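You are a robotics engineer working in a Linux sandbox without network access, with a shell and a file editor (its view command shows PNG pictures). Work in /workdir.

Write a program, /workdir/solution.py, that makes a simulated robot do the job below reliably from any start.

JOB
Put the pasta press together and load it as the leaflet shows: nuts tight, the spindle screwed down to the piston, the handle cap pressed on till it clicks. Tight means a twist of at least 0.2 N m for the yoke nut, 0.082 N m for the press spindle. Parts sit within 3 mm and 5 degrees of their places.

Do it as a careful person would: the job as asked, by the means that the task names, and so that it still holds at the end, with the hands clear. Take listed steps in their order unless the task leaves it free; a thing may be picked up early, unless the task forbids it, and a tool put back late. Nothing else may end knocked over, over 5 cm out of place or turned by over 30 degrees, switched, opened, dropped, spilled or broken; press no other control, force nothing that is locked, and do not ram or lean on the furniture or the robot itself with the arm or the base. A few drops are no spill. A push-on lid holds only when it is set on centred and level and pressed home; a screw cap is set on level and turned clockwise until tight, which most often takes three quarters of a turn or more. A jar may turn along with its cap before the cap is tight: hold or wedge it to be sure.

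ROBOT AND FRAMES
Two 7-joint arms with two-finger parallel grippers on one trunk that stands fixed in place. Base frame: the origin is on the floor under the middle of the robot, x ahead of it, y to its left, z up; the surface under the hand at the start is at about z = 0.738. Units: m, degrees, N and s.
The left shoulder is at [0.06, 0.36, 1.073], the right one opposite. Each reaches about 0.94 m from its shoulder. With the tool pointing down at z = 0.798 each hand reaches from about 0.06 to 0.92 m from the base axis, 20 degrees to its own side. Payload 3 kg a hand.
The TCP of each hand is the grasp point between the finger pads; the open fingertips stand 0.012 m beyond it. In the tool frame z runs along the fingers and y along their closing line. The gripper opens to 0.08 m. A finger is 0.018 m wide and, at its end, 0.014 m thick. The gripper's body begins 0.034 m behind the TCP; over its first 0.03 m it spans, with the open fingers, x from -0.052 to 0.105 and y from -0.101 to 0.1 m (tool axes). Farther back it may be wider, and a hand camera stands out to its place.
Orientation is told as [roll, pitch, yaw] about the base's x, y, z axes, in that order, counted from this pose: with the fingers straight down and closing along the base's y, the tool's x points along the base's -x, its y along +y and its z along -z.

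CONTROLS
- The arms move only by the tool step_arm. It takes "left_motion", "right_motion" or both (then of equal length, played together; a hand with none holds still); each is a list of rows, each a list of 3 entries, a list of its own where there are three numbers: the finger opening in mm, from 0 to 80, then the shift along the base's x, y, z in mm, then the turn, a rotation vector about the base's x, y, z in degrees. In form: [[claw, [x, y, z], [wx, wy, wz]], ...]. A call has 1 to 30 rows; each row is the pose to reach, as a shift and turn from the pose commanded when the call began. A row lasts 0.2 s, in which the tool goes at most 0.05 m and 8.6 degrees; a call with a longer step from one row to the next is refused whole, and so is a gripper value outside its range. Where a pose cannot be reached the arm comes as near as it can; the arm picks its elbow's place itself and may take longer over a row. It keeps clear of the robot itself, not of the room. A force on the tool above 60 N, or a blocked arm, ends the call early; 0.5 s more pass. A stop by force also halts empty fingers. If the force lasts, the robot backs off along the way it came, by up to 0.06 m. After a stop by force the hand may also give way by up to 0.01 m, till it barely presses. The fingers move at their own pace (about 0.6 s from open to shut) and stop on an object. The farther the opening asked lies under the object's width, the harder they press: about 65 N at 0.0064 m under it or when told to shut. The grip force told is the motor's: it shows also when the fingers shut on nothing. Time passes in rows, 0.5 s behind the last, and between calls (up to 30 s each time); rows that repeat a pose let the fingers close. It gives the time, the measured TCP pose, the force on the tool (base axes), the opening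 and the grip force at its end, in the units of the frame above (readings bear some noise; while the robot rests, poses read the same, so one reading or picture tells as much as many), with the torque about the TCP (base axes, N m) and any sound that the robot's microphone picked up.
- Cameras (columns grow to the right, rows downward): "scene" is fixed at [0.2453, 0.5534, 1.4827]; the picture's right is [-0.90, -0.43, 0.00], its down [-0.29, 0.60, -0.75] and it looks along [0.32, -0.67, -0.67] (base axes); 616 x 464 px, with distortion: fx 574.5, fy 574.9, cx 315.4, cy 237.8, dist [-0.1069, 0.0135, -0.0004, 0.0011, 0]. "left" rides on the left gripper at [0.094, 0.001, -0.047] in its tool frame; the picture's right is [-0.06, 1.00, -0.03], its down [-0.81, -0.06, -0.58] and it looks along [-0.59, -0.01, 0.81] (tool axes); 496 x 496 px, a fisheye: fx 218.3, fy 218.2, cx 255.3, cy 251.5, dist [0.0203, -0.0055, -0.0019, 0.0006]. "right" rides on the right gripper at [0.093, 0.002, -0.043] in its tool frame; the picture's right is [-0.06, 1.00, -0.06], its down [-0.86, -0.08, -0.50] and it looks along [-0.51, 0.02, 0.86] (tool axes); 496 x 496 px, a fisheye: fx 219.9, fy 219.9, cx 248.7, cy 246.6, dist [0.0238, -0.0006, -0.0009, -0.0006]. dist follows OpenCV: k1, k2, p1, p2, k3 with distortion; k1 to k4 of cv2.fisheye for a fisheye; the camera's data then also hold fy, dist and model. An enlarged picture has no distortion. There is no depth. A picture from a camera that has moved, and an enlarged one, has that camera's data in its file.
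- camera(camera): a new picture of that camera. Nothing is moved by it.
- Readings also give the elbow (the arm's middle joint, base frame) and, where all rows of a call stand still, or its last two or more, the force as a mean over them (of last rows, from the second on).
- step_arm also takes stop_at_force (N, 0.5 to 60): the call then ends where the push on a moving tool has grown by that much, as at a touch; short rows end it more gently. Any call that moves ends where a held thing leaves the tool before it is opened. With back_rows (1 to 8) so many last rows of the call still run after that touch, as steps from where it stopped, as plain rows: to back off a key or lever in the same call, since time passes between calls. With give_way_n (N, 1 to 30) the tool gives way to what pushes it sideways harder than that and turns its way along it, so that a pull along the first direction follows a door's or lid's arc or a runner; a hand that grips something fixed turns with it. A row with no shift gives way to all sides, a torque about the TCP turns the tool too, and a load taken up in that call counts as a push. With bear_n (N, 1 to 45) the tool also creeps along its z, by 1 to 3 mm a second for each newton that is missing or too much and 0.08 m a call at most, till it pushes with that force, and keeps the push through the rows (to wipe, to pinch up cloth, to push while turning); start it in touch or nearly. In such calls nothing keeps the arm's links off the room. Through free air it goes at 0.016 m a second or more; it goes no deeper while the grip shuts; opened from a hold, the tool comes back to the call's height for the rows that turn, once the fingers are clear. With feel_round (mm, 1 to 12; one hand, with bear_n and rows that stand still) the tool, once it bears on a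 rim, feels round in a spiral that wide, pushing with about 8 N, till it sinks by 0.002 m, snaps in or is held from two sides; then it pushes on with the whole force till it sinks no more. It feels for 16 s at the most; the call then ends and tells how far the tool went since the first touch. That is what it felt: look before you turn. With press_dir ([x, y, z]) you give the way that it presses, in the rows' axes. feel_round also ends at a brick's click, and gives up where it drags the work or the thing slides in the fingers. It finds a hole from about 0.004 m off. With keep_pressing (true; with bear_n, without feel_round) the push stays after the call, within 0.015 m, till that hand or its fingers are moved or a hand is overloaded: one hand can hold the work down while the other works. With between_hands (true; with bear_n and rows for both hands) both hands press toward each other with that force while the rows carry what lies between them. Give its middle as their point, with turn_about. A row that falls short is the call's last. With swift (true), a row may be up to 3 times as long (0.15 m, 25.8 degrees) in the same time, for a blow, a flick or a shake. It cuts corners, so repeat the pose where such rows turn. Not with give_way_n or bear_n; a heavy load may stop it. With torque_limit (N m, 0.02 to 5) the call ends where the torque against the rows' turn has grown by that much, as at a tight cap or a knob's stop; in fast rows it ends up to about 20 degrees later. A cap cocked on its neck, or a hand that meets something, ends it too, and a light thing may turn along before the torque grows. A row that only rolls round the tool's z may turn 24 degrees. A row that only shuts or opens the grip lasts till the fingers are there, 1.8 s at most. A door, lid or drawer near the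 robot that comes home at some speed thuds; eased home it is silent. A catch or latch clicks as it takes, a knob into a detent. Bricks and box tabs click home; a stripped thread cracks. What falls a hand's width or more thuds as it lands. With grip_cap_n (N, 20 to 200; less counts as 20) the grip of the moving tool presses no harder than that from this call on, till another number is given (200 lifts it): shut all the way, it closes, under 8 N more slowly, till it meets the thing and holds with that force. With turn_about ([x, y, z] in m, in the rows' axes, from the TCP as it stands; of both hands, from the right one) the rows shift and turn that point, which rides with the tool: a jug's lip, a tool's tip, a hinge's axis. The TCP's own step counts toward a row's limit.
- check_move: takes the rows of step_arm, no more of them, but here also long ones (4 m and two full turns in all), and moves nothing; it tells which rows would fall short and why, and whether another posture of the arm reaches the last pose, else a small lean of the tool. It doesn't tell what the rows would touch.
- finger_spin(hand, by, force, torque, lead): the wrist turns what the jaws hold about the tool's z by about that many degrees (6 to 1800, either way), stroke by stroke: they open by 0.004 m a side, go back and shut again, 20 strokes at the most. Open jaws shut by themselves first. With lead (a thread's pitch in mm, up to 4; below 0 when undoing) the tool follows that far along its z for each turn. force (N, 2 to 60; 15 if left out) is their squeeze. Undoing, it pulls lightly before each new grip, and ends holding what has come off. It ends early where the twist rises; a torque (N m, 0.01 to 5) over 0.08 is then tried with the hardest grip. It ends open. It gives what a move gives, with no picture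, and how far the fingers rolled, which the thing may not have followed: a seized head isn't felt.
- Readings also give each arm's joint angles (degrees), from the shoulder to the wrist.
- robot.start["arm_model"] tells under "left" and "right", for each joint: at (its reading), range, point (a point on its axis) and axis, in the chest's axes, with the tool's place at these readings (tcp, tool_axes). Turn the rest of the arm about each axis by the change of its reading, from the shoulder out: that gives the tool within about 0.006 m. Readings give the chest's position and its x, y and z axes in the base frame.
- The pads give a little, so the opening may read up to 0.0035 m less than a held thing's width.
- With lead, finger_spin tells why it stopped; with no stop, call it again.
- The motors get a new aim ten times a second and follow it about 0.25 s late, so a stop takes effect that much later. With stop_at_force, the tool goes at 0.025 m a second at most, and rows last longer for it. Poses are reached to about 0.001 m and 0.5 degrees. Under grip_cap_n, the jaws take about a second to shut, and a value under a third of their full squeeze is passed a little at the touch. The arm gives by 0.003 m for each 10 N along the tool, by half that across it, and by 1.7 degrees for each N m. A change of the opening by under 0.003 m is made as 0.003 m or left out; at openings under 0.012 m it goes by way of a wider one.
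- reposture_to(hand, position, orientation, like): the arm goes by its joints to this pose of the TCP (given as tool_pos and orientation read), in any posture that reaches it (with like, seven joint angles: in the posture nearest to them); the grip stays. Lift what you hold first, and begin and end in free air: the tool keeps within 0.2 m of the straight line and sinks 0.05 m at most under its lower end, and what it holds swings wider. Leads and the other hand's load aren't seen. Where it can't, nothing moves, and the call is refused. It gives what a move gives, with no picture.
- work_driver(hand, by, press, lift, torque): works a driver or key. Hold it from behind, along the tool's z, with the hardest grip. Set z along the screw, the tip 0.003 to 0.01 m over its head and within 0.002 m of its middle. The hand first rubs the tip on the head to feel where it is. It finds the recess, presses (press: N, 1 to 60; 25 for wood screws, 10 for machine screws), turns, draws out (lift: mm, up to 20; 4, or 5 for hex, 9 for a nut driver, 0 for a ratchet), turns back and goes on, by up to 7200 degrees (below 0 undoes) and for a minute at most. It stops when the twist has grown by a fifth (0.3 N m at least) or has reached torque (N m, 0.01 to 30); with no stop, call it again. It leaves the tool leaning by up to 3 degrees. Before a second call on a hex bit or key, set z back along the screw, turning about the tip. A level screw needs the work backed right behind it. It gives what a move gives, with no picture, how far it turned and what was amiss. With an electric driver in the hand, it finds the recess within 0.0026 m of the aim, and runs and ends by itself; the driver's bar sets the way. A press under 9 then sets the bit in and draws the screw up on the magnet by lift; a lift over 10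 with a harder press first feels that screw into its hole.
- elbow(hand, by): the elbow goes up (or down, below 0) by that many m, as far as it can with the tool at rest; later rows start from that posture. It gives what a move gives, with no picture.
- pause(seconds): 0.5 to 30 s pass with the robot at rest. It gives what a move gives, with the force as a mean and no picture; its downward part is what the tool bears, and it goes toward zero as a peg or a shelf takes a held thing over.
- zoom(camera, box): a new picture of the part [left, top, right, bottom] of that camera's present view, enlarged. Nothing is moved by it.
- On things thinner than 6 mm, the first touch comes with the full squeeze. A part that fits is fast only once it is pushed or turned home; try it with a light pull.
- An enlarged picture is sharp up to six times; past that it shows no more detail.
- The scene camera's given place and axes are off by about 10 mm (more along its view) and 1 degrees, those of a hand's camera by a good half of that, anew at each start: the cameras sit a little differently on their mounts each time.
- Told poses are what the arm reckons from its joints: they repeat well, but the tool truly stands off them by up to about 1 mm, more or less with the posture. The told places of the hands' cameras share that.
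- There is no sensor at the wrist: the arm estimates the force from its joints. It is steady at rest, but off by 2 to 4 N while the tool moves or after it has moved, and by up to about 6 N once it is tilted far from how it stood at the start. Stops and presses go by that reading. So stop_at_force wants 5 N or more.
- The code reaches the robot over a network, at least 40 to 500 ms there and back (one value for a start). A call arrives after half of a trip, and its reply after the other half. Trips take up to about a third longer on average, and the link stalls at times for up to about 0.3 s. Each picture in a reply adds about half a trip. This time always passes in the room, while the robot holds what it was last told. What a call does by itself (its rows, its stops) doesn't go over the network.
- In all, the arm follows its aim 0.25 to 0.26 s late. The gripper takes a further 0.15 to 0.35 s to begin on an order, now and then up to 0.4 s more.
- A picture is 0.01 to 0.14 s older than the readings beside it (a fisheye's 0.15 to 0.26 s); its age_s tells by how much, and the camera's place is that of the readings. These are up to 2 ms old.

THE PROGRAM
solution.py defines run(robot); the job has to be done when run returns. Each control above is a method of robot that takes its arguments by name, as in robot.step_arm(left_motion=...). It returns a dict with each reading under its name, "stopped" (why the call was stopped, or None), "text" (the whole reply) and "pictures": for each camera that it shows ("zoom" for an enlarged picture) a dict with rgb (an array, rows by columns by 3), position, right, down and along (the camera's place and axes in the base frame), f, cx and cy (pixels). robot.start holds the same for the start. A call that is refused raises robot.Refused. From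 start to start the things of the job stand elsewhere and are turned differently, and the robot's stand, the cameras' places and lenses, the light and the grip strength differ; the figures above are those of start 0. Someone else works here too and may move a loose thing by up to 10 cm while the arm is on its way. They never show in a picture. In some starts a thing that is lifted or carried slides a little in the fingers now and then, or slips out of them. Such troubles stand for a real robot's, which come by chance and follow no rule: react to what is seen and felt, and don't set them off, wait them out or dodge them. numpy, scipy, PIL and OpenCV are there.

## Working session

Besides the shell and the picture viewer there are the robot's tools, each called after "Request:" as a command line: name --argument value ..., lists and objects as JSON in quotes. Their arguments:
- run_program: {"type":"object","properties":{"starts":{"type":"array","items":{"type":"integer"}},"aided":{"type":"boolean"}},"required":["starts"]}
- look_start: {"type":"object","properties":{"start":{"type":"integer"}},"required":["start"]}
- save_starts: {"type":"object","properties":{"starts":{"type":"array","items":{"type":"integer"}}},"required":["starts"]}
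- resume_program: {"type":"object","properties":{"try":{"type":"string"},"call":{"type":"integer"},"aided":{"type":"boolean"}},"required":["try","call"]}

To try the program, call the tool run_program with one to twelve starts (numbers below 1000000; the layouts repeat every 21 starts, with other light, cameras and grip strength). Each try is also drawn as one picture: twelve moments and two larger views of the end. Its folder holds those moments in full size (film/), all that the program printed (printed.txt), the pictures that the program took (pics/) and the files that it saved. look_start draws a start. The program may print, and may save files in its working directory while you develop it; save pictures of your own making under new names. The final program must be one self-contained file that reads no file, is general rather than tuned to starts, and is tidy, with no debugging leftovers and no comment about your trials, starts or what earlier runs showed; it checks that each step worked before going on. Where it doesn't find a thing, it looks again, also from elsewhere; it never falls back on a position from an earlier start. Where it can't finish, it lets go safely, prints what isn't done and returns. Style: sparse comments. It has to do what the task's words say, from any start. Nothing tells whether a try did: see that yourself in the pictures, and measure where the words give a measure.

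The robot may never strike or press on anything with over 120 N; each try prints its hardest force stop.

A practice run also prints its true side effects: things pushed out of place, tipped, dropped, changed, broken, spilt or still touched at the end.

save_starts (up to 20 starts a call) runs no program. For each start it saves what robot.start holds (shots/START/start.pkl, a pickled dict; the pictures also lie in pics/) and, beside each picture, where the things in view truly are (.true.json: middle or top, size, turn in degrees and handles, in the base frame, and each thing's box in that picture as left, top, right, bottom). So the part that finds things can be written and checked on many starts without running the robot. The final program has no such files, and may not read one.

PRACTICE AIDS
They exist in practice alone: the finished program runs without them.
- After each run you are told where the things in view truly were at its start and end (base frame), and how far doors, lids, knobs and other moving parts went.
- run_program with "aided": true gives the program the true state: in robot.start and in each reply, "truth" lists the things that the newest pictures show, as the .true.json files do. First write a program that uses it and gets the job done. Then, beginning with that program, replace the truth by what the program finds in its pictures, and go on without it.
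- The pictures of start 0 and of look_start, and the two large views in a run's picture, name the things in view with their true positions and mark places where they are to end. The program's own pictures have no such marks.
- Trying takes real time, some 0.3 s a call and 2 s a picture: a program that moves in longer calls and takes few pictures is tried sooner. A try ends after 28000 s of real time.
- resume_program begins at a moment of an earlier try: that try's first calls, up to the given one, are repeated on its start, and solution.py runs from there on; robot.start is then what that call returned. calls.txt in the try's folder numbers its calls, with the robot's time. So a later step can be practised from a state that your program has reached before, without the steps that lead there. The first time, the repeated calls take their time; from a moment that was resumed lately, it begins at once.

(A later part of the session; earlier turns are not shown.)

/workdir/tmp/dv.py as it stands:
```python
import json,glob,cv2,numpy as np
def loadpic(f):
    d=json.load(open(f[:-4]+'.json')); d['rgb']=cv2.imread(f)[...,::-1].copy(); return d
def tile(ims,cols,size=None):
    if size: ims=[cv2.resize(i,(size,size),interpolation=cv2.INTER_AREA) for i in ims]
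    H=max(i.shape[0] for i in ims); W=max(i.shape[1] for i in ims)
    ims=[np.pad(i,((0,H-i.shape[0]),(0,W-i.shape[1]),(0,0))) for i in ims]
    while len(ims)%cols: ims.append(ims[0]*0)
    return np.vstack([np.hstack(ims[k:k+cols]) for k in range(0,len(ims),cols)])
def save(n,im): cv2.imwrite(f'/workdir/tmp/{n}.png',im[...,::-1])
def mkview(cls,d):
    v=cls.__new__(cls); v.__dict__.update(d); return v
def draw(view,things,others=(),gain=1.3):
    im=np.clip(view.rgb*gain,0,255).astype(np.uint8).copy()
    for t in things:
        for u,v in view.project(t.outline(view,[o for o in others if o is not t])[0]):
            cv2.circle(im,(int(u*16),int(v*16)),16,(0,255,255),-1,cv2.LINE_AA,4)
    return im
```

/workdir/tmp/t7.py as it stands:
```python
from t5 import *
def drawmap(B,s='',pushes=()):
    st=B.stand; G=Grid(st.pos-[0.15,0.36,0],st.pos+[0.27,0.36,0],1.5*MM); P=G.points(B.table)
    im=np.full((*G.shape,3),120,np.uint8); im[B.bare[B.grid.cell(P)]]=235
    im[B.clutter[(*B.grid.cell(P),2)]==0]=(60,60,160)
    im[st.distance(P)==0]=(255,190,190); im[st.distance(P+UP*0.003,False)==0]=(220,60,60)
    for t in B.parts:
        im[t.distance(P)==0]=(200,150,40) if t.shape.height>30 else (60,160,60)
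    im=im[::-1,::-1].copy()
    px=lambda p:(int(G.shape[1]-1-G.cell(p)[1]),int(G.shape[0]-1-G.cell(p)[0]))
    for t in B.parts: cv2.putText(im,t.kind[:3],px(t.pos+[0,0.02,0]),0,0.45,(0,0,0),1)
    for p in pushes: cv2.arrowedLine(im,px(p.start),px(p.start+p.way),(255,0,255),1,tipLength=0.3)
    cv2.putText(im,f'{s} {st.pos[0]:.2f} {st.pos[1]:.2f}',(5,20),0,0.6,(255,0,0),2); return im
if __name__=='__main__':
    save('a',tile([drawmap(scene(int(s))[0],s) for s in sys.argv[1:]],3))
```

```bash
cd /workdir && cat src/g_work.py; cat tmp/dev.py; cat tmp/lg
```

```text
# ---------------------------------------------------------------- looking, picking and carrying

# For the left hand: place against the stand, yaw and lean.
SURVEY = [(-0.20, 0.27, 0, (0, 0)), (-0.02, 0.30, -100, (15, 0)), (0.03, 0.25, -175, (0, 0)), (0.03, 0.06, -170, (0, 0)),
          (-0.10, 0.10, -90, (25, 0)), (-0.16, 0.10, -90, (-22, 0)), (-0.15, 0.05, 0, (0, 25)), (-0.20, 0.12, 0, (0, -15)),
          (-0.12, 0.10, 70, (0, 0))]
TOUCH = 7


class Worker:
    """Both arms at the bench: surveys it, and picks up, carries and sets down parts."""

    def __init__(self, robot):
        readings = dict(robot.start)
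        self.arms = tuple(Arm(robot, readings, side) for side in ('left', 'right'))
        self.bench = None
        self.mounted, self.astray = [], []
        self.load = self.hold = self.in_tool = None

    def loose(self, kind=None):
        return [p for p in self.bench.parts if p not in self.mounted and kind in (None, p.kind)]

    def others(self, *without):
        """What can hide a thing from the camera."""
        things = self.bench.without(self.load, *without).things
        return [t for t in things if t not in without] + ([self.carried()] if self.load and self.load not in without else [])

    def park(self, arm):
        rest = np.array([0.33, 0.5 * arm.sign, 1.15])
        if np.linalg.norm(arm.pos - rest) > 0.02:
            self.arm = arm
            self.travel(rest, attitude(0))

    def work_with(self, arm):
        for other in self.arms:
            if other is not arm:
                self.park(other)
        self.arm = arm

    def room_along(self, rows):
        pos, axes = (np.array(stack) for stack in zip(*rows))
        bench = self.bench.without(self.load)
        room = body_room(bench, self.arm, pos, axes, 80 * MM).min()
        if self.load:
            room = min(room, bench.room(np.array([self.carried(row).rim for row in rows])).min())
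        return room

    def travel(self, pos, axes):
        """Goes up, across at a height where nothing is in the way, and down."""
        arm = self.arm
        stride = (45 if not self.load else 15 if self.load.kind == 'dough' else 35) * MM
        heights = [max(arm.pos[2], pos[2])]
        if self.bench:
            hanging = max(underside(arm, a, 80 * MM) for a in (arm.axes, axes))
            if self.load:
                hanging = max(hanging, *(-self.carried((np.zeros(3), a)).rim[:, 2].min() for a in (arm.axes, axes)))
            floor = self.bench.table + hanging
            lowest = max(heights[0], floor + 0.15 * (apart(arm.pos, pos) > 0.07))
            heights = np.arange(lowest, max(lowest, floor + 0.38) + 0.01, 0.02)
        for height in heights:
            across = arm.path((at_height(arm.pos, height), arm.axes), (at_height(pos, height), axes), stride)
            across = [(within_reach(arm, p, a), a) for p, a in across]
            if not self.bench or self.room_along(across) > 22 * MM:
                break
        up = arm.path((arm.pos, arm.axes), (at_height(arm.pos, height), arm.axes), stride)
        down = arm.path((at_height(pos, height), axes), (pos, axes), stride)
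        self.expect_free(arm.follow([(within_reach(arm, p, a), a) for p, a in up + across + across[-1:] + down]))

    def expect_free(self, reply):
        if reply['stopped']:
            raise Trouble(f'the {self.arm.side} arm was stopped on its way')

    def feel(self, rows, force=TOUCH):
        """Follows rows until a touch, and tells whether there was one."""
        stopped = self.arm.follow(rows + rows[-1:] * 2, stop_at_force=force, free=False)['stopped']
        if 'left the tool' in str(stopped):
            raise Trouble('a part slipped out of the fingers')
        return bool(stopped)

    def rise(self, height, stride=10 * MM):
        arm = self.arm
        rows = arm.path((arm.pos, arm.axes), (arm.pos + height * UP, arm.axes), stride)
        self.expect_free(arm.follow([(within_reach(arm, p, a), a) for p, a in rows]))

    # Looking

    def look_down(self, pos, axes):
        while self.bench and self.room_along([(within_reach(self.arm, pos, axes), axes)]) < 30 * MM:
            pos = pos + 0.02 * UP
        self.travel(pos, axes)

    def tour(self, arm, centre):
        self.work_with(arm)
        views = []
        for ahead, aside, yaw, lean in SURVEY:
            axes = attitude(arm.sign * yaw, (arm.sign * lean[0], lean[1], 0))
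            self.look_down(centre + [ahead, arm.sign * aside, 0.345], axes)
            views.append(arm.overview())
        return views

    def circle(self, centre):
        """Pictures of a place on the table from all round."""
        if not self.load:
            self.work_with(min(self.arms, key=lambda arm: apart(arm.shoulder, centre) - 0.05 * (arm is self.arm)))
        views = []
        for yaw in self.arm.sign * np.array([60, -15, -95, -170]) + heading(centre - self.arm.shoulder):
            axes = attitude(yaw)
            self.look_down(centre + 0.02 * axes[:, 0] + 0.29 * UP, axes)
            views.append(self.arm.zoom(centre + 0.03 * UP, 0.19))
        return views

    def survey(self):
        centre = spot_stand([arm.lens for arm in self.arms], 0.738)
        views, heights = [], []
        for arm in self.arms:
            own = self.tour(arm, centre)
            arm.mount, height = calibrate(own, centre[2])
            views += own
            heights.append(height)
        table = np.mean(heights)
        stand = find_stand(views, centre, table)
        if stand.score < 0.2:
            raise Trouble('the stand is nowhere to be seen')
        kinds = [step.kind for step in STEPS]
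        for ahead, aside in ((0.08, 0), (0.05, 0.25), (0.05, -0.25), (-0.2, -0.2), (-0.2, 0.2), (None, None)):
            parts = find_parts(kinds, views, around(stand), table, [stand])
            if len(parts) == len(kinds):
                break
            if ahead is None:
                raise Trouble('some parts are nowhere to be seen')
            views += self.circle(stand.pos + (ahead, aside, 0.04))
        upright = [part for part in parts if part.kind in ON_BOARD]
        board = find_board(views, np.mean([part.pos for part in upright], axis=0), table, [stand] + upright)
        self.bench = Bench(table, stand, board, parts)
        self.bench.map_clutter(relief(views, self.bench.grid, table))
        log('SURVEY', table * 1e3, stand.pos * 1e3, stand.scale * 1e5, stand.score, [(t.kind, round(float(t.score), 2)) for t in parts])  # dev

    def sight(self, part, reach=6):
        """Corrects a part's place by a fresh picture, and tells whether it is there."""
        view = self.arm.zoom(part.middle, part.reach + (14 + reach) * MM)
        seen = fit(part, [view], level_ways(part), reach, self.others(part))
        log('sight', part.kind, (seen.pos - part.pos)[:2] / MM, wrap(seen.yaw - part.yaw), seen.score, likeness(seen, [view], self.bench.table, self.others(part)))  # dev
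        if seen.score < 0.55 * LOOKS[part.kind].fit:
            return False
        part.pos, part.axes = seen.pos, seen.axes
        return True

    def take_stock(self, views, grid):
        """Notes where the views show the loose parts now."""
        loose = [part for part in self.loose() if part is not self.load]
        found = find_parts([part.kind for part in loose], views, grid, self.bench.table, [self.bench.stand] + self.mounted)
        pairs = [(apart(part.pos, seen.pos), part, seen) for part in loose for seen in found if seen.kind == part.kind]
        for distance, part, seen in sorted(pairs, key=first):
            if part in loose and seen in found and (distance < 0.01 or part in self.astray or seen.score > 0.7):
                log('stock', part.kind, (seen.pos - part.pos) / MM, seen.score)  # dev
                part.pos, part.axes = seen.pos, seen.axes
                loose.remove(part)
                found.remove(seen)
        self.astray = [part for part in self.astray if part in loose]

    def search(self):
        """Looks for the parts that are not where they were: close by, then all over the bench."""
        for part in list(self.astray):
            centre = at_height(part.pos, self.bench.table)
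            views = self.circle(centre)
            self.take_stock(views, Grid(centre - 0.22, centre + 0.22, 1.5 * MM))
            for arm in self.arms:
                if part in self.astray and not self.load:
                    views += self.tour(arm, self.bench.stand.pos)
                    self.take_stock(views, around(self.bench.stand))
        if self.astray:
            raise Trouble(f'the {self.astray[0].kind} is nowhere to be seen')

    def miss(self, part):
        self.astray.append(part)
        raise Trouble(f'the {part.kind} is not where it was')

    # Holding

    def carried(self, pose=None):
        pos, axes = pose or self.arm.measured()
        return self.load.moved(pos + axes @ self.in_tool[0], axes @ self.in_tool[1])

    def note_grip(self, seen):
        pos, axes = self.arm.measured()
        self.in_tool = (seen.pos - pos) @ axes, axes.T @ seen.axes

    def tool_for(self, foot, part_axes):
        """The tool's pose that brings the load to a place."""
        axes = part_axes @ self.in_tool[1].T
        return foot - axes @ self.in_tool[0], axes

    def rows_through(self, part_axes, *legs):
        """Rows that take the load's foot through places, each with its stride in mm."""
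        rows = [(self.arm.pos, self.arm.axes)]
        for foot, stride in legs:
            rows += self.arm.path(rows[-1], self.tool_for(foot, part_axes), stride * MM)
        return rows[1:]

    def pick_up(self, part, way):
        hold, arm = way.hold, way.hold.arm
        log('PICK', part.kind, way.cost, arm.side, hold.tilt, hold.site, part.pos * 1e3)  # dev
        self.work_with(arm)
        part.axes = way.taken
        above = UP * (part.shape.height * part.scale - hold.point[2] + 35 * MM)
        pos, axes = hold.pose(part.pos, part.axes)
        arm.claw = 80 * MM if self.room_along([(pos + above, axes)]) > 5 * MM else hold.opening
        self.travel(pos + above, axes)
        if not self.sight(part):
            self.miss(part)
        pos, axes = hold.pose(part.pos, part.axes)
        arm.claw = hold.opening
        arm.move(within_reach(arm, pos + above, axes), axes, rest=3)
        if self.feel(arm.path((arm.pos, arm.axes), (pos, axes), 5 * MM), 10) and arm.pos[2] > pos[2] + 2 * MM:
            self.miss(part)
        opening = arm.pinch_softly(hold.width) if part.kind == 'dough' else arm.set_claw(0, rows=5)
        log('opening', opening / MM, hold.width / MM)  # dev
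        if not -5 * MM < opening - hold.width < 2.5 * MM:
            arm.set_claw(hold.opening, rows=3)
            self.miss(part)
        self.load, self.hold = part, hold
        self.note_grip(part)
        self.in_tool[0][1] *= 0.3
        out = way_out(self.bench.without(part), part)
        if out is not None and out.any():
            self.expect_free(arm.move(arm.pos + 3 * MM * UP))
            self.expect_free(arm.move(arm.pos + out, stride=6 * MM))
        self.rise(50 * MM, stride=6 * MM)

    def inspect_load(self):
        """Measures how the load sits in the fingers, and returns the pictures."""
        self.arm.come_to_rest()
        pos, axes = self.arm.measured()
        guess = self.carried()
        shape, side = guess.shape, axes[:, 1]
        spots = [(x, 0, 12) for x in (-55, 0, 55)] if shape.long else [(0, 0, z) for z in {10, max(10, shape.height - 20)}]
        views = [self.arm.zoom(guess.world(spot), (shape.breadth + 18) * guess.scale) for spot in spots]
        lever = 0.6 * max(shape.height, shape.radius) + 20
        for reach, play in ((4, 1), (14, 4)):
            ways = [shift(unit(np.cross(side, UP)), 3 * play), shift(side, 1), shift(UP, 1.5 * play), swing(side, lever, 1.5 * play)]
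            seen = fit(guess, views, ways, reach, self.others(self.load), pos)
            log('in hand', guess.kind, (seen.pos - guess.pos) @ axes / MM, (turn_of(seen.axes @ guess.axes.T) @ axes)[1], seen.score)  # dev
            if seen.score > 0.55 * LOOKS[guess.kind].fit:
                self.note_grip(seen)
                break
        return views

    def let_go(self):
        there = self.carried()
        part, self.load = self.load, None
        part.pos, part.axes = there.pos, yawed(there.yaw)
        self.arm.set_claw(self.hold.opening, rows=4)
        self.rise(max(25 * MM, part.shape.height * part.scale - self.hold.point[2] + 30 * MM))

    def set_down(self, there, axes):
        part = self.load
        log('SET DOWN', part.kind, there.pos * 1e3)  # dev
        self.travel(*self.tool_for(there.pos + 45 * MM * UP, axes))
        self.inspect_load()
        overshoot = (0.7 if part.kind == 'dough' else 4) * MM
        self.feel(self.rows_through(axes, (there.pos + 4 * MM * UP, 4), (there.pos - overshoot * UP, 1)), 6)
        log('foot', (self.carried().pos - there.pos) / MM)  # dev
        if self.carried().pos[2] > there.pos[2] + 3 * MM:
            raise Trouble(f'the {part.kind} could not be set down')
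        self.let_go()
        part.pos[2] = there.pos[2]
        if not self.sight(part):
            self.miss(part)


import traceback as _tb, pickle as _pk, os as _os, time as _time
np.set_printoptions(precision=2, suppress=True, linewidth=220)
_LOG = open('log.txt', 'w')
def log(*a):
    print(*[round(float(x), 2) if isinstance(x, (float, np.floating)) else x for x in a], file=_LOG, flush=True)
class Spy:
    def __init__(self, robot):
        self.r, self.n, self.start = robot, 0, robot.start
    def __getstate__(self): return {'n': self.n}
    def __setstate__(self, d): self.__dict__.update(d)
    def __getattr__(self, name):
        if name.startswith('__'): raise AttributeError(name)
        f = getattr(self.r, name)
        if name == 'Refused': return f
        def g(**k):
            self.n += 1
            r = f(**k)
            side = k.get('hand') or next((s for s in ('left', 'right') if s + '_motion' in k), None)
            if side and side + '_tool_pos' in r:
                m = k.get(side + '_motion')
                extra = {a: b for a, b in k.items() if 'motion' not in a and a != 'hand'}
                other = {a: b for a, b in r.items() if not a.startswith(('left', 'right', 'chest', 'stopped in')) and a not in ('text', 'pictures', 'clock', 'truth') and b}
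                if other.get('stopped') and 'left the tool' in other['stopped']: other['stopped'] = 'LEFT row' + other['stopped'][14:17]
                if other.get('stopped') and 'changed by as much' in other['stopped']: other['stopped'] = 'TOUCH'
                log(f'  #{self.n} t{r["clock"]:.0f} {side[0]}', name if not m else f'{len(m)}r c{m[-1][0]:.0f} {np.round(m[-1][1], 1)}', extra or '', '->', np.round(np.array(r[side + '_tool_pos']) * 1e3, 1),
                    'F', np.round(r[side + '_contact_force'], 1), 'Mz', r[side + '_moment'][2], 'o', r[side + '_opening'] * 1e3, 'g', r[side + '_grip_force'], other or '')
                if name != 'step_arm' or 'feel_round' in k: log('     TEXT', [l for l in r['text'].split('\n') if not l.startswith(('left', 'right', 'chest', 'clock'))])
            elif name == 'zoom': log(f'  #{self.n} zoom')
            return r
        return g
def checkpoint(job, name):
    log('CHECKPOINT', name, 'call', job.arms[0].robot.n)
    import zlib
    _pk.dump(zlib.compress(_freeze(job), 1), open(f'cp_{name}.pkl', 'wb'))
def _freeze(job):
    import io
    class P(_pk.Pickler):
        def persistent_id(self, o):
            if isinstance(o, type) and globals().get(o.__name__) is o and o.__name__ != 'Rotation': return o.__name__
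            if isinstance(o, Shape): return 'shape:' + next(k for k, v in SHAPES.items() if v is o)
    keep = job.bench.clutter; job.bench.clutter = np.clip(np.rint(keep / 0.0005), 0, 255).astype(np.uint8)
    b = io.BytesIO(); P(b, 1).dump(job); job.bench.clutter = keep; return b.getvalue()
def thaw(path, robot):
    import io
    class U(_pk.Unpickler):
        def persistent_load(self, i): return SHAPES[i[6:]] if i.startswith('shape:') else globals()[i]
    import zlib
    job = U(io.BytesIO(zlib.decompress(_pk.load(open(path, 'rb'))))).load()
    job.bench.clutter = job.bench.clutter.astype(np.float32) * 0.0005
    if robot: job.arms[0].robot.__dict__.update(r=robot, start=robot.start)
    return job

def resumed(job, robot):
    return thaw(RESUME, robot.r) if RESUME else job
def final_look(job):
    if job.bench and not job.load:
        st = job.bench.stand; a = job.arm; a.claw = 0.08
        job.look_down(st.pos + [-0.2, 0, 0.33], attitude(0, (0, -25, 0)))
        cv2.imwrite('final.png', a.zoom(st.world([0, 0, 195]), 0.16).rgb[..., ::-1])
#!/bin/bash
# lg RUN [from-regex] [to-regex]
d=$(ls -d /workdir/runs/$1* | head -1); [ -d /workdir/runs/$1 ] && d=/workdir/runs/$1
sed -n "/${2:-.}/,/${3:-NEVERMATCH}/p" $d/log.txt | grep -v " zoom$" | sed "s/{'stop_at_force': \([0-9.]*\)}/S\1/; s/  */ /g; s/{'stopped': 'TOUCH'.*/TOUCH/; s/\[ /[/g" | cut -c1-${W:-260}
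```

```bash
cd /workdir && cat src/h_job.py; cat tmp/t9.py; cat tmp/show.py
```

```text
# ---------------------------------------------------------------- the job

# Per screwed part: the thread's pitch in mm, and twists in N m, of which the first that the pads can give is used.
THREADS = {'nut': (1.25, (0.3, 0.25, 0.21)), 'spindle': (6, (0.2, 0.15, 0.1))}
NUDGES = [(0, 0), (0, 0), (1.3, 0), (-1.3, 0), (0, 1.3), (0, -1.3), (1.8, 1.8), (-1.8, -1.8), (1.8, -1.8), (-1.8, 1.8)]
FIRM = 48


class Job(Worker):
    """Brings all parts within grasp, then mounts them in the leaflet's order."""

    def ways(self, part):
        return holds(self.arms, part.kind, part.scale)

    def awkwardness(self, part, bench=None):
        return route((bench or self.bench).without(part), self.ways(part), part).cost

    def outlook(self):
        """Per loose part: its step, and the bench as it will be by then."""
        bench, outlook = self.bench, {}
        for step in STEPS[len(self.mounted):]:
            alike = [part for part in self.loose(step.kind) if part not in outlook]
            part = min(alike, key=lambda p: self.awkwardness(p, bench)) if len(alike) > 1 else alike[0]
            outlook[part] = step, bench.without(part)
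            bench = bench.without(part, added=[seated(bench.stand, step, step.home)])
        return outlook

    def plan_relay(self, part):
        step, later = self.outlook()[part]
        held = self.hold if part is self.load else None
        return relay(self.bench.without(part), later, self.ways(part), part, mounting(later, step), held)

    def put_aside(self, part, plan=None):
        """Takes a part to a handier place on the table."""
        way, there = plan or self.plan_relay(part)
        if there is None:
            raise Trouble(f'the {part.kind} cannot be moved')
        if part is not self.load:
            self.pick_up(part, way)
        self.set_down(there, way.put)

    def fetch(self, parts, ways, use):
        """Picks up the handiest of the parts, by way of the table where that gives a better grip."""
        for relays in range(3):
            way, part = min(((route(self.bench.without(p), ways, p, use(p)), p) for p in parts), key=lambda pair: pair[0].cost)
            if way.cost > 30:
                plan, moved = min(((relay(self.bench.without(p), self.bench.without(p), self.ways(p), p, use(p)), p)
                                   for p in parts), key=lambda pair: pair[0][0].cost)
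                if plan[0].cost + 12 * (1 + relays) < way.cost:
                    self.put_aside(moved, plan)
                    continue
            if way.cost < np.inf:
                self.pick_up(part, way)
                return way
        raise Trouble(f'the {parts[0].kind} cannot be gripped where it is')

    # Raking parts out from behind the stand

    def push(self, part, push):
        arm = self.arm
        stroke = plan_stroke(self.bench.without(part, self.load), self.hold, part, push)
        shaft, gap = stroke.axes[:, 2], 5 * MM * unit(stroke.way)
        log('PUSH', part.kind, push, stroke.cost, heading(stroke.way), np.degrees(np.arccos(min(1, shaft[2]))))  # dev
        self.travel(*self.tool_for(stroke.start - gap + 0.09 * shaft, stroke.axes))
        self.inspect_load()
        if np.linalg.norm(turn_of(self.in_tool[1] @ self.hold.axes)) > 6:
            raise Trouble('the pillar has turned in the fingers')
        self.sight(part)
        start = first_touch(part, push, shaft, self.bench.table)
        blocked = self.feel(self.rows_through(stroke.axes, (start - gap + 0.08 * shaft, 5), (start - gap, 5)))
        if not blocked:
            self.sight(part, reach=3)
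            start = first_touch(part, push, shaft, self.bench.table)
            self.feel(self.rows_through(stroke.axes, (start - gap, 2), (start + stroke.way, 3)))
            there = pushed(part, push, np.clip((self.carried().pos - start) @ stroke.way / push.length ** 2, 0, 1))
            part.pos, part.axes = there.pos, there.axes
            arm.move(arm.pos - gap)
        seen = self.sight(part, reach=12)
        self.expect_free(arm.move(within_reach(arm, arm.pos + 0.09 * shaft, arm.axes), stride=12 * MM))
        if not (seen or self.sight(part, reach=12)):
            self.miss(part)

    def rakes(self, pillar):
        """What it costs to get the pillar into each hold that serves for raking."""
        ways = holds(self.arms, 'pillar', pillar.scale, (0, 18, -18))
        if self.load:
            return {hold: REGRIP * (hold is not self.hold) for hold in ways}
        return {hold: min(route(self.bench.without(pillar), [hold], pillar).cost, REGRIP) / 2 for hold in ways}

    def rake_out(self, part, pillar, plan):
        for _ in range(20):
            hold, push = plan[0]
            if self.load and hold is not self.hold:
                self.put_aside(pillar)
            if not self.load:
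                self.fetch([pillar], [hold], lambda _: lambda other: (0 if other.arm is hold.arm else np.inf, None))
            bench = self.bench.without(part, pillar)
            if plan_stroke(bench, hold, part, push).cost < np.inf:
                self.push(part, push)
            if self.awkwardness(part, bench) < AWKWARD - 2:
                break
            plan = plan[1:]
            if not plan or not raking_works(bench, self.arms, part, plan):
                plan = plan_raking(bench, self.arms, part, self.rakes(pillar), 300)
                log('REPLAN', plan and [(h.arm.side[0], h.tilt, *p[:2]) for h, p in plan])  # dev
            if not plan:
                break
        self.put_aside(pillar)

    def bring_within_grasp(self, part):
        """Does the next thing that helps to get at a part, and tells whether there was any."""
        if self.awkwardness(part) < AWKWARD:
            self.put_aside(part)
            return True
        movable = []
        while more := [p for p in self.loose() if p not in movable and p is not part
                       and self.awkwardness(p, self.bench.without(*movable)) < AWKWARD]:
            movable += more
        bench, plan = self.bench.without(part), []
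        pillar = min((p for p in movable if p.kind == 'pillar'), key=self.awkwardness, default=None)
        if not can_grip(bench.without(*movable), self.arms, part):
            if pillar is None:
                return False
            bench = bench.without(pillar)
            plan = (plan_raking(bench, self.arms, part, self.rakes(pillar), 60)
                    or plan_raking(bench.without(*movable), self.arms, part, self.rakes(pillar), 500))
            log('RAKE', part.kind, plan and [(h.arm.side[0], h.tilt, *p[:2]) for h, p in plan])  # dev
            if not plan:
                return False
        in_the_way = hindrances(bench, self.arms, part, plan, movable)
        for other in in_the_way:
            self.bring_within_grasp(other)
        if plan:
            self.rake_out(part, pillar, plan)
        return bool(plan or in_the_way)

    def prepare(self):
        """Moves the parts that no hand could grip once their turn has come."""
        for _ in range(16):
            stuck = [part for part, (_, later) in self.outlook().items() if self.awkwardness(part, later) > AWKWARD]
            log('STUCK', [p.kind for p in stuck])  # dev
            if not any(self.bring_within_grasp(part) for part in sorted(stuck, key=self.awkwardness)):
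                return

    # Mounting

    def line_up(self):
        """Measures the load and the stand in the same pictures, and returns the stand as this camera sees it."""
        stand = self.bench.stand
        views = self.inspect_load() + [self.arm.zoom(stand.world([0, 0, DECK]), 0.09)]
        seen = fit(stand, views, [shift([1, 0, 0], 2), shift([0, 1, 0], 2), swing(UP, 80, 1)], 2, self.others(stand))
        log('stand', (seen.pos - stand.pos)[:2] / MM, seen.yaw - stand.yaw, seen.score)  # dev
        return seen if seen.score > 0.25 else stand

    def height_of_load(self):
        return self.bench.stand.local(self.carried().pos)[2]

    def insert(self, step, axes):
        """Lowers the load into or onto its place, feeling round if it does not go."""
        self.travel(*self.tool_for(self.bench.stand.world([step.x, 0, step.entry + 12]), axes))
        for nudge in NUDGES:
            stand = self.line_up()
            if step.kind == 'spindle':
                axes = self.turned_for_handle(step, axes)
            over, inside, near, end = (stand.world([step.x + nudge[0], nudge[1], z]) for z in (
                step.entry + 5, max(step.entry - 8, step.down), min(step.down + 5, step.entry - 8, step.entry),
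                step.down - (0 if step.kind in ('dough', 'piston', 'pillar') else 5)))
            self.expect_free(self.arm.move(*self.tool_for(over, axes), stride=10 * MM, rest=2))
            self.arm.heard = ''
            self.feel(self.rows_through(axes, (inside, 1.2), (near, 5 if step.kind == 'pillar' else 2), (end, 1)))
            if step.kind == 'piston' and self.height_of_load() < step.entry - 1:
                self.arm.press((self.height_of_load() - step.down) * stand.scale, FIRM)
            log('foot', stand.local(self.carried().pos), step.down)  # dev
            if self.height_of_load() < step.down + {'piston': 14, 'pillar': 30, 'dough': 10}.get(step.kind, 2.5):
                return
            self.rise((step.entry + 12 - self.height_of_load()) * stand.scale, stride=5 * MM)
        raise Trouble(f'the {step.kind} does not go into its place')

    def turned_for_handle(self, step, axes):
        """The spindle's axes at which its thread ends with the square in line with the yoke."""
        held = self.carried()
        square = square_of(held, [self.arm.zoom(held.world([0, 0, 106]), 20 * MM)])
        final = heading(axes[:, 0]) + square.yaw - held.yaw - 360 * 26 / THREADS[step.kind][0]
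        log('square', wrap(square.yaw, 90), square.score, wrap(self.bench.stand.yaw - final, 90))  # dev
        return yawed(wrap(self.bench.stand.yaw - final, 90)) @ axes

    def gauge(self, step, height, reach=5):
        """The height at which a picture shows the step's part on the stand, or None."""
        guess = seated(self.bench.stand, step, height)
        if step.kind == 'handle':
            guess.axes = self.mounted[-1].axes
        top = guess.world([0, 0, max(guess.shape.height - 30, guess.shape.height / 2)])
        view = self.arm.zoom(top, min(guess.reach + 15 * MM, 0.06))
        ways = [shift(UP), shift([1, 0, 0], 0.3), shift([0, 1, 0], 0.3)] + [swing(UP, 80, 1)] * bool(guess.shape.long)
        seen = fit(guess, [view], ways, reach, [self.bench.stand] + self.mounted)
        log('gauge', step.kind, self.bench.stand.local(seen.pos), height, seen.score)  # dev
        return self.bench.stand.local(seen.pos)[2] if seen.score > 0.55 * LOOKS[step.kind].fit else None

    def screw_down(self, step):
        arm, scale = self.arm, self.bench.stand.scale
        pitch, twists = THREADS[step.kind]
        pos, axes = arm.pos, arm.axes
        top = height = self.height_of_load()
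        idle = 0
        while idle < 2 * len(twists):
            angle = int(np.clip(360 * (height - step.home) / pitch + 120, 120, 720 if pitch < 4 else 360))
            tight = arm.spin(angle, min(pitch, 4), twists[idle // 2])
            expected = max(step.home, height - pitch * angle / 360)
            seen = self.gauge(step, expected, reach=7) or expected
            idle += seen > height - 0.3
            height = seen
            if tight and height < step.home + 1.5:
                return
            if tight:
                raise Trouble(f'the {step.kind} is stuck on its thread')
            arm.claw = self.hold.opening
            arm.move(pos - (top - height) * scale * UP, axes, stride=5 * MM, rest=2)
        raise Trouble(f'the {step.kind} does not get tight')

    def press_home(self, part, step):
        """Presses on a part's top with the shut fingers."""
        arm, hold = self.arm, Hold(self.arm, step.kind, part.scale, self.hold.tilt)
        axes = hold.easiest(self.bench.without(part), seated(self.bench.stand, step, step.home))[1] @ hold.axes
        pos = self.bench.stand.world([step.x, 0, step.home + 0.5 + part.shape.height]) - 12 * MM * axes[:, 2]
        arm.claw = 0
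        self.travel(pos + 32 * MM * UP, axes)
        arm.set_claw(0, rows=4)
        self.feel(arm.path((arm.pos, arm.axes), (pos, axes), 1.5 * MM))
        arm.press(arm.measured()[0][2] - pos[2] + 3 * MM * (step.kind == 'cap'), FIRM + 4, till_click=step.kind == 'cap')
        self.rise(30 * MM)
        arm.set_claw(80 * MM, rows=3)

    def mount(self, step):
        parts = self.loose(step.kind)
        if min(map(self.awkwardness, parts)) == np.inf:
            self.prepare()
        way = self.fetch(parts, self.ways(parts[0]), lambda part: mounting(self.bench.without(part), step))
        part, arm = self.load, self.arm
        self.insert(step, way.put)
        if step.kind in SCREWED:
            self.screw_down(step)
        if step.kind == 'cap':
            arm.press(4 * MM, FIRM, till_click=True)
        self.let_go()
        height = self.check(part, step)
        for _ in range(2):
            if (step.kind == 'piston' and height > step.home + 2) or (step.kind == 'cap' and not arm.clicked()):
                self.press_home(part, step)
                height = self.check(part, step)
        if abs(height - step.home) > 3 or (step.kind == 'cap' and not arm.clicked()):
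            raise Trouble(f'the {step.kind} is not home')
        part.pos = seated(self.bench.stand, step, step.home).pos
        if step.kind == 'spindle':
            view = arm.zoom(part.world([0, 0, 104]), 26 * MM)
            square = square_of(fit(part, [view], SLIDE + [shift(UP, 0.5)], 3), [view])
            part.axes = yawed(self.bench.stand.yaw + wrap(square.yaw - self.bench.stand.yaw, 90))
            log('square ends', wrap(square.yaw - self.bench.stand.yaw, 90), square.score)  # dev
        self.mounted.append(part)

    def check(self, part, step):
        """The height at which the part sits now that it is let go."""
        if step.kind == 'dough':
            return step.down if self.gauge(step, step.down) else step.home
        for _ in range(3):
            for guess in (step.home, self.bench.stand.local(part.pos)[2]):
                if height := self.gauge(step, guess):
                    return height
            self.rise(25 * MM)
        self.miss(part)

    # Seeing it through

    def recover(self):
        """Gets the hand empty and in free air, and finds what went astray."""
        arm = self.arm
        arm.trust_readings()
        if self.load and abs(arm.read('opening') - self.hold.width) > 6 * MM:
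            self.load.pos = at_height(self.carried().pos, self.bench.table)
            self.astray.append(self.load)
            self.load = None
        if self.load:
            self.put_aside(self.load)
        arm.set_claw(max(arm.claw, 40 * MM), rows=3)
        self.rise(60 * MM)
        arm.claw = 80 * MM
        self.search()

    def persist(self, action, *arguments):
        for attempts_left in range(5, -1, -1):
            try:
                if attempts_left < 5:
                    self.recover()
                return action(*arguments)
            except Trouble:
                log('TROUBLE', _tb.format_exc().strip().split('\n')[-1])  # dev
                checkpoint(self, f'trouble{self.arm.robot.n}')  # dev
                if not attempts_left:
                    raise

    def carry_out(self):
        if not self.bench:  # dev
          self.survey()
          checkpoint(self, 'survey')  # dev
        self.persist(self.prepare)
        for step in STEPS[len(self.mounted):]:
            checkpoint(self, f'{len(self.mounted)}')  # dev
            self.persist(self.mount, step)

    def withdraw(self):
        if self.load:
            self.put_aside(self.load)
        for arm in sorted(self.arms, key=lambda arm: arm is not self.arm):
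            self.park(arm)


def run(robot):
    robot = Spy(robot)  # dev
    job = Job(robot)
    job = resumed(job, robot)  # dev
    try:
        job.carry_out()
        print('The pasta press is put together and loaded.')
    except (Trouble, robot.Refused) as trouble:
        print(f'Not done: {", ".join(step.kind for step in STEPS[len(job.mounted):])}; {trouble}.')
    try:
        final_look(job)  # dev
        job.withdraw()
    except (Trouble, robot.Refused) as trouble:
        print(f'The hands are not clear; {trouble}.')
"""dry run of the staging + routes, no robot"""
from t7 import *
import t5
G=load(); globals().update(G); t5.__dict__.update(G)
def job(s):
    cv2.setNumThreads(1); out=[]; S=[]; G['log']=lambda *a:None; t0=time.time()
    B,arms=scene(s); im0=B.without(); im0.parts=[p.moved(p.pos) for p in B.parts]
    class J(Job):
        def __init__(self): self.arms,self.bench,self.mounted,self.load=arms,B,[],None
        def pick_up(self,part,way): self.load,self.hold=part,way.hold; out.append(f'{part.kind}:{d(way)}')
        def set_down(self,there,axes): self.load.pos,self.load.axes=there.pos,axes; self.load=None; out[-1]+='>T'
        def push(self,part,push):
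            k=plan_stroke(self.bench.without(part,self.load),self.hold,part,push); S.append(k); u=pushed(part,push); part.pos,part.axes=u.pos,u.axes; out[-1]+=f'~{part.kind[0]}{k.cost:.0f}'
    j=J()
    try:
        j.prepare(); out.append('|')
        for step in STEPS:
            P=j.loose(step.kind); w=j.fetch(P,j.ways(P[0]),lambda p:mounting(B.without(p),step)); p=j.load; j.load=None
            if w.cost<22: out.pop()
            q=seated(B.stand,step,step.home); p.pos,p.axes=q.pos,q.axes; j.mounted.append(p)
    except Trouble as e: out.append(f'FAIL {e}')
    return f'{s} '+' '.join(out)+f' ({time.time()-t0:.0f}s)',drawmap(im0,s,S) if S else None
if __name__=='__main__':
    ims=[]
    for r,im in Pool(2).imap(job,[int(a) for a in sys.argv[1:]] or range(21)):
        print(r,flush=True)
        if im is not None: ims.append(im)
    save('a',tile(ims,3))
"""show.py RUN call [call...] -> tmp/a.png (zoom pictures by call number)"""
import sys,re,glob,cv2,numpy as np
sys.path.insert(0,'/workdir/tmp')
from dv import *
def rundir(run): return glob.glob(f'/workdir/runs/{run}' if '_' in run else f'/workdir/runs/{run}_*')[0]
def zooms(run):
    d=rundir(run)
    calls=[int(x) for x in re.findall(r'#(\d+) zoom',open(d+'/log.txt').read())]
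    return dict(zip(calls[::-1],sorted(glob.glob(d+'/pics/*_zoom.png'),key=lambda f:-int(f.split('/')[-1].split('_')[0]))))
if __name__=='__main__':
    ims=[]
    for a in sys.argv[1:]:
        if a[0]=='0' or '_' in a: Z=zooms(a); continue
        im=np.clip(loadpic(Z[int(a)])['rgb']*1.4,0,255).astype(np.uint8); cv2.putText(im,a,(5,25),0,0.8,(0,255,0),2); ims.append(im)
    n=len(ims); T=tile(ims,min(n,4 if n>6 or n==4 else 3)); k=min(1,1500/T.shape[1])
    save('a',cv2.resize(T,None,fx=k,fy=k,interpolation=cv2.INTER_AREA))
```

```bash
cd /workdir && tmp/build && wc -l solution.py
```

```text
1925 solution.py
```

Request:
run_program --starts '[4,9,0,19]'

```text
start 4: the program ran to its end; ended at 1603 s after 676 calls; force stops 0; side effects: none; picture: runs/025_start4/film.png
truly, at the start (base frame, m): bronze die middle [0.556, -0.15, 0.745], turned 106.0 degrees; press barrel middle [0.639, -0.226, 0.785], turned 109.0 degrees; roll of stiff dough middle [0.667, 0.124, 0.771], turned -93.0 degrees; press piston middle [0.577, -0.085, 0.756], turned 50.0 degrees; press pillar middle [0.823, -0.198, 0.812], turned -21.0 degrees; press pillar middle [0.836, -0.283, 0.812], turned 77.0 degrees; press yoke middle [0.724, -0.351, 0.75], turned -108.0 degrees; press handle middle [0.818, 0.143, 0.745], turned 1.0 degrees; yoke nut middle [0.469, -0.335, 0.745], turned 102.0 degrees; yoke nut middle [0.878, -0.39, 0.745], turned -128.0 degrees; press spindle middle [0.801, -0.315, 0.808], turned -70.0 degrees; handle cap middle [0.615, 0.128, 0.747], turned 128.0 degrees
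truly, at the end (base frame, m): bronze die middle [0.73, -0.121, 0.816], turned 57.0 degrees; press barrel middle [0.73, -0.121, 0.862], turned 74.0 degrees; roll of stiff dough middle [0.73, -0.119, 0.857], turned -130.0 degrees; press piston middle [0.73, -0.121, 0.909], turned 65.0 degrees; press pillar middle [0.734, -0.064, 0.877], turned -78.0 degrees; press pillar middle [0.725, -0.178, 0.877], turned 82.0 degrees; press yoke middle [0.73, -0.121, 0.953], turned -95.0 degrees; press handle middle [0.73, -0.121, 1.028], turned -96.0 degrees; yoke nut middle [0.725, -0.178, 0.965], turned 95.0 degrees; yoke nut middle [0.734, -0.064, 0.965], turned -61.0 degrees; press spindle middle [0.73, -0.121, 0.986], turned 174.0 degrees; handle cap middle [0.73, -0.121, 1.046], turned 104.0 degrees
The pasta press is put together and loaded.

start 9: the program ran to its end; ended at 390 s after 175 calls; force stops 0; side effects: none; picture: runs/025_start9/film.png
truly, at the start (base frame, m): bronze die middle [0.668, 0.237, 0.743], turned -71.0 degrees; press barrel middle [0.726, 0.135, 0.785], turned 119.0 degrees; roll of stiff dough middle [0.726, 0.019, 0.77], turned 125.0 degrees; press piston middle [0.723, 0.26, 0.754], turned 117.0 degrees; press pillar middle [0.756, -0.071, 0.813], turned 55.0 degrees; press pillar middle [0.775, -0.138, 0.813], turned 162.0 degrees; press yoke middle [0.742, 0.391, 0.748], turned 83.0 degrees; press handle middle [0.558, 0.039, 0.743], turned -90.0 degrees; yoke nut middle [0.452, 0.271, 0.743], turned 78.0 degrees; yoke nut middle [0.688, -0.134, 0.743], turned -114.0 degrees; press spindle middle [0.798, -0.168, 0.808], turned -150.0 degrees; handle cap middle [0.467, -0.095, 0.745], turned -168.0 degrees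; sauce pot lid middle [0.523, 0.465, 0.749], turned -86.0 degrees; sauce pot middle [0.454, 0.523, 0.754], turned -127.0 degrees
truly, at the end (base frame, m): bronze die middle [0.668, 0.237, 0.743], turned -71.0 degrees; press barrel middle [0.726, 0.135, 0.785], turned 119.0 degrees; roll of stiff dough middle [0.726, 0.019, 0.77], turned 125.0 degrees; press piston middle [0.723, 0.26, 0.754], turned 117.0 degrees; press pillar middle [0.756, -0.071, 0.813], turned 55.0 degrees; press pillar middle [0.775, -0.138, 0.813], turned 162.0 degrees; press yoke middle [0.742, 0.391, 0.748], turned 83.0 degrees; press handle middle [0.558, 0.039, 0.743], turned -90.0 degrees; yoke nut middle [0.452, 0.271, 0.743], turned 78.0 degrees; yoke nut middle [0.688, -0.134, 0.743], turned -114.0 degrees; press spindle middle [0.798, -0.168, 0.808], turned -150.0 degrees; handle cap middle [0.467, -0.095, 0.745], turned -168.0 degrees; sauce pot middle [0.454, 0.523, 0.754], turned -127.0 degrees
Not done: die, barrel, dough, piston, pillar, pillar, yoke, nut, nut, spindle, handle, cap; the die is not where it was.

start 0: the program ran to its end; ended at 497 s after 283 calls; force stops 0; side effects: press barrel is still touched; picture: runs/025_start0/film.png
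truly, at the start (base frame, m): bronze die middle [0.435, -0.278, 0.746], turned -30.0 degrees; press barrel middle [0.579, 0.185, 0.786], turned -174.0 degrees; roll of stiff dough middle [0.646, 0.06, 0.772], turned -68.0 degrees; press piston middle [0.572, 0.09, 0.756], turned 117.0 degrees; press pillar middle [0.779, -0.213, 0.813], turned 164.0 degrees; press pillar middle [0.744, -0.232, 0.813], turned -150.0 degrees; press yoke middle [0.559, -0.045, 0.75], turned 168.0 degrees; press handle middle [0.77, 0.089, 0.746], turned -94.0 degrees; yoke nut middle [0.618, -0.354, 0.746], turned -31.0 degrees; yoke nut middle [0.504, -0.141, 0.746], turned 124.0 degrees; press spindle middle [0.667, -0.283, 0.809], turned -27.0 degrees; sauce pot lid middle [0.544, 0.328, 0.752], turned -34.0 degrees
truly, at the end (base frame, m): bronze die middle [0.695, -0.068, 0.817], turned 10.0 degrees; press barrel middle [0.401, 0.285, 0.786], turned -160.0 degrees; roll of stiff dough middle [0.646, 0.06, 0.772], turned -68.0 degrees; press piston middle [0.572, 0.09, 0.756], turned 117.0 degrees; press pillar middle [0.461, 0.086, 0.801], turned -112.0 degrees; press pillar middle [0.744, -0.232, 0.813], turned -150.0 degrees; press yoke middle [0.559, -0.045, 0.75], turned 168.0 degrees; press handle middle [0.77, 0.089, 0.746], turned -94.0 degrees; yoke nut middle [0.618, -0.354, 0.746], turned -31.0 degrees; yoke nut middle [0.504, -0.141, 0.746], turned 124.0 degrees; press spindle middle [0.667, -0.283, 0.809], turned -27.0 degrees; sauce pot lid middle [0.544, 0.328, 0.752], turned -34.0 degrees; sauce pot middle [0.621, 0.395, 0.757], turned -148.0 degrees; hard cheese cube middle [0.712, 0.35, 0.758], turned -40.0 degrees; hard cheese cube middle [0.748, 0.315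, 0.758], turned -50.0 degrees; cheese board middle [0.748, 0.315, 0.743], turned -44.0 degrees
Not done: barrel, dough, piston, pillar, pillar, yoke, nut, nut, spindle, handle, cap; the barrel could not be set down.
The hands are not clear; the barrel could not be set down.

start 19: the program ran to its end; ended at 1528 s after 610 calls; force stops 0; side effects: none; picture: runs/025_start19/film.png
truly, at the start (base frame, m): bronze die middle [0.759, 0.399, 0.752], turned -156.0 degrees; press barrel middle [0.457, 0.026, 0.793], turned 70.0 degrees; roll of stiff dough middle [0.622, 0.216, 0.778], turned -60.0 degrees; press piston middle [0.606, 0.304, 0.763], turned -8.0 degrees; press pillar middle [0.713, -0.154, 0.821], turned 11.0 degrees; press pillar middle [0.713, -0.207, 0.821], turned 74.0 degrees; press yoke middle [0.462, -0.205, 0.757], turned 174.0 degrees; press handle middle [0.404, 0.178, 0.752], turned -121.0 degrees; yoke nut middle [0.745, 0.05, 0.752], turned -118.0 degrees; yoke nut middle [0.561, -0.017, 0.752], turned -144.0 degrees; press spindle middle [0.689, -0.245, 0.817], turned 80.0 degrees; handle cap middle [0.537, 0.063, 0.754], turned 75.0 degrees; hard cheese cube middle [0.647, 0.451, 0.765], turned -62.0 degrees; hard cheese cube middle [0.621, 0.49, 0.765], turned -52.0 degrees; peg board middle [0.704, -0.187, 0.765], turned -105.0 degrees; hard cheese cube middle [0.673, 0.413, 0.765], turned -54.0 degrees
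truly, at the end (base frame, m): bronze die middle [0.651, 0.063, 0.825], turned 113.0 degrees; press barrel middle [0.652, 0.063, 0.874], turned 34.0 degrees; roll of stiff dough middle [0.65, 0.063, 0.868], turned -6.0 degrees; press piston middle [0.652, 0.062, 0.921], turned 1.0 degrees; press pillar middle [0.648, 0.121, 0.889], turned 22.0 degrees; press pillar middle [0.657, 0.003, 0.889], turned 98.0 degrees; press yoke middle [0.652, 0.063, 0.967], turned -86.0 degrees; press handle middle [0.652, 0.062, 1.045], turned -59.0 degrees; yoke nut middle [0.648, 0.122, 0.98], turned 74.0 degrees; yoke nut middle [0.656, 0.003, 0.98], turned -91.0 degrees; press spindle middle [0.652, 0.063, 1.002], turned -60.0 degrees; handle cap middle [0.652, 0.063, 1.064], turned 19.0 degrees; sauce pot lid middle [0.466, 0.437, 0.758], turned -82.0 degrees; sauce pot middle [0.524, 0.546, 0.764], turned -86.0 degrees
The pasta press is put together and loaded.
```

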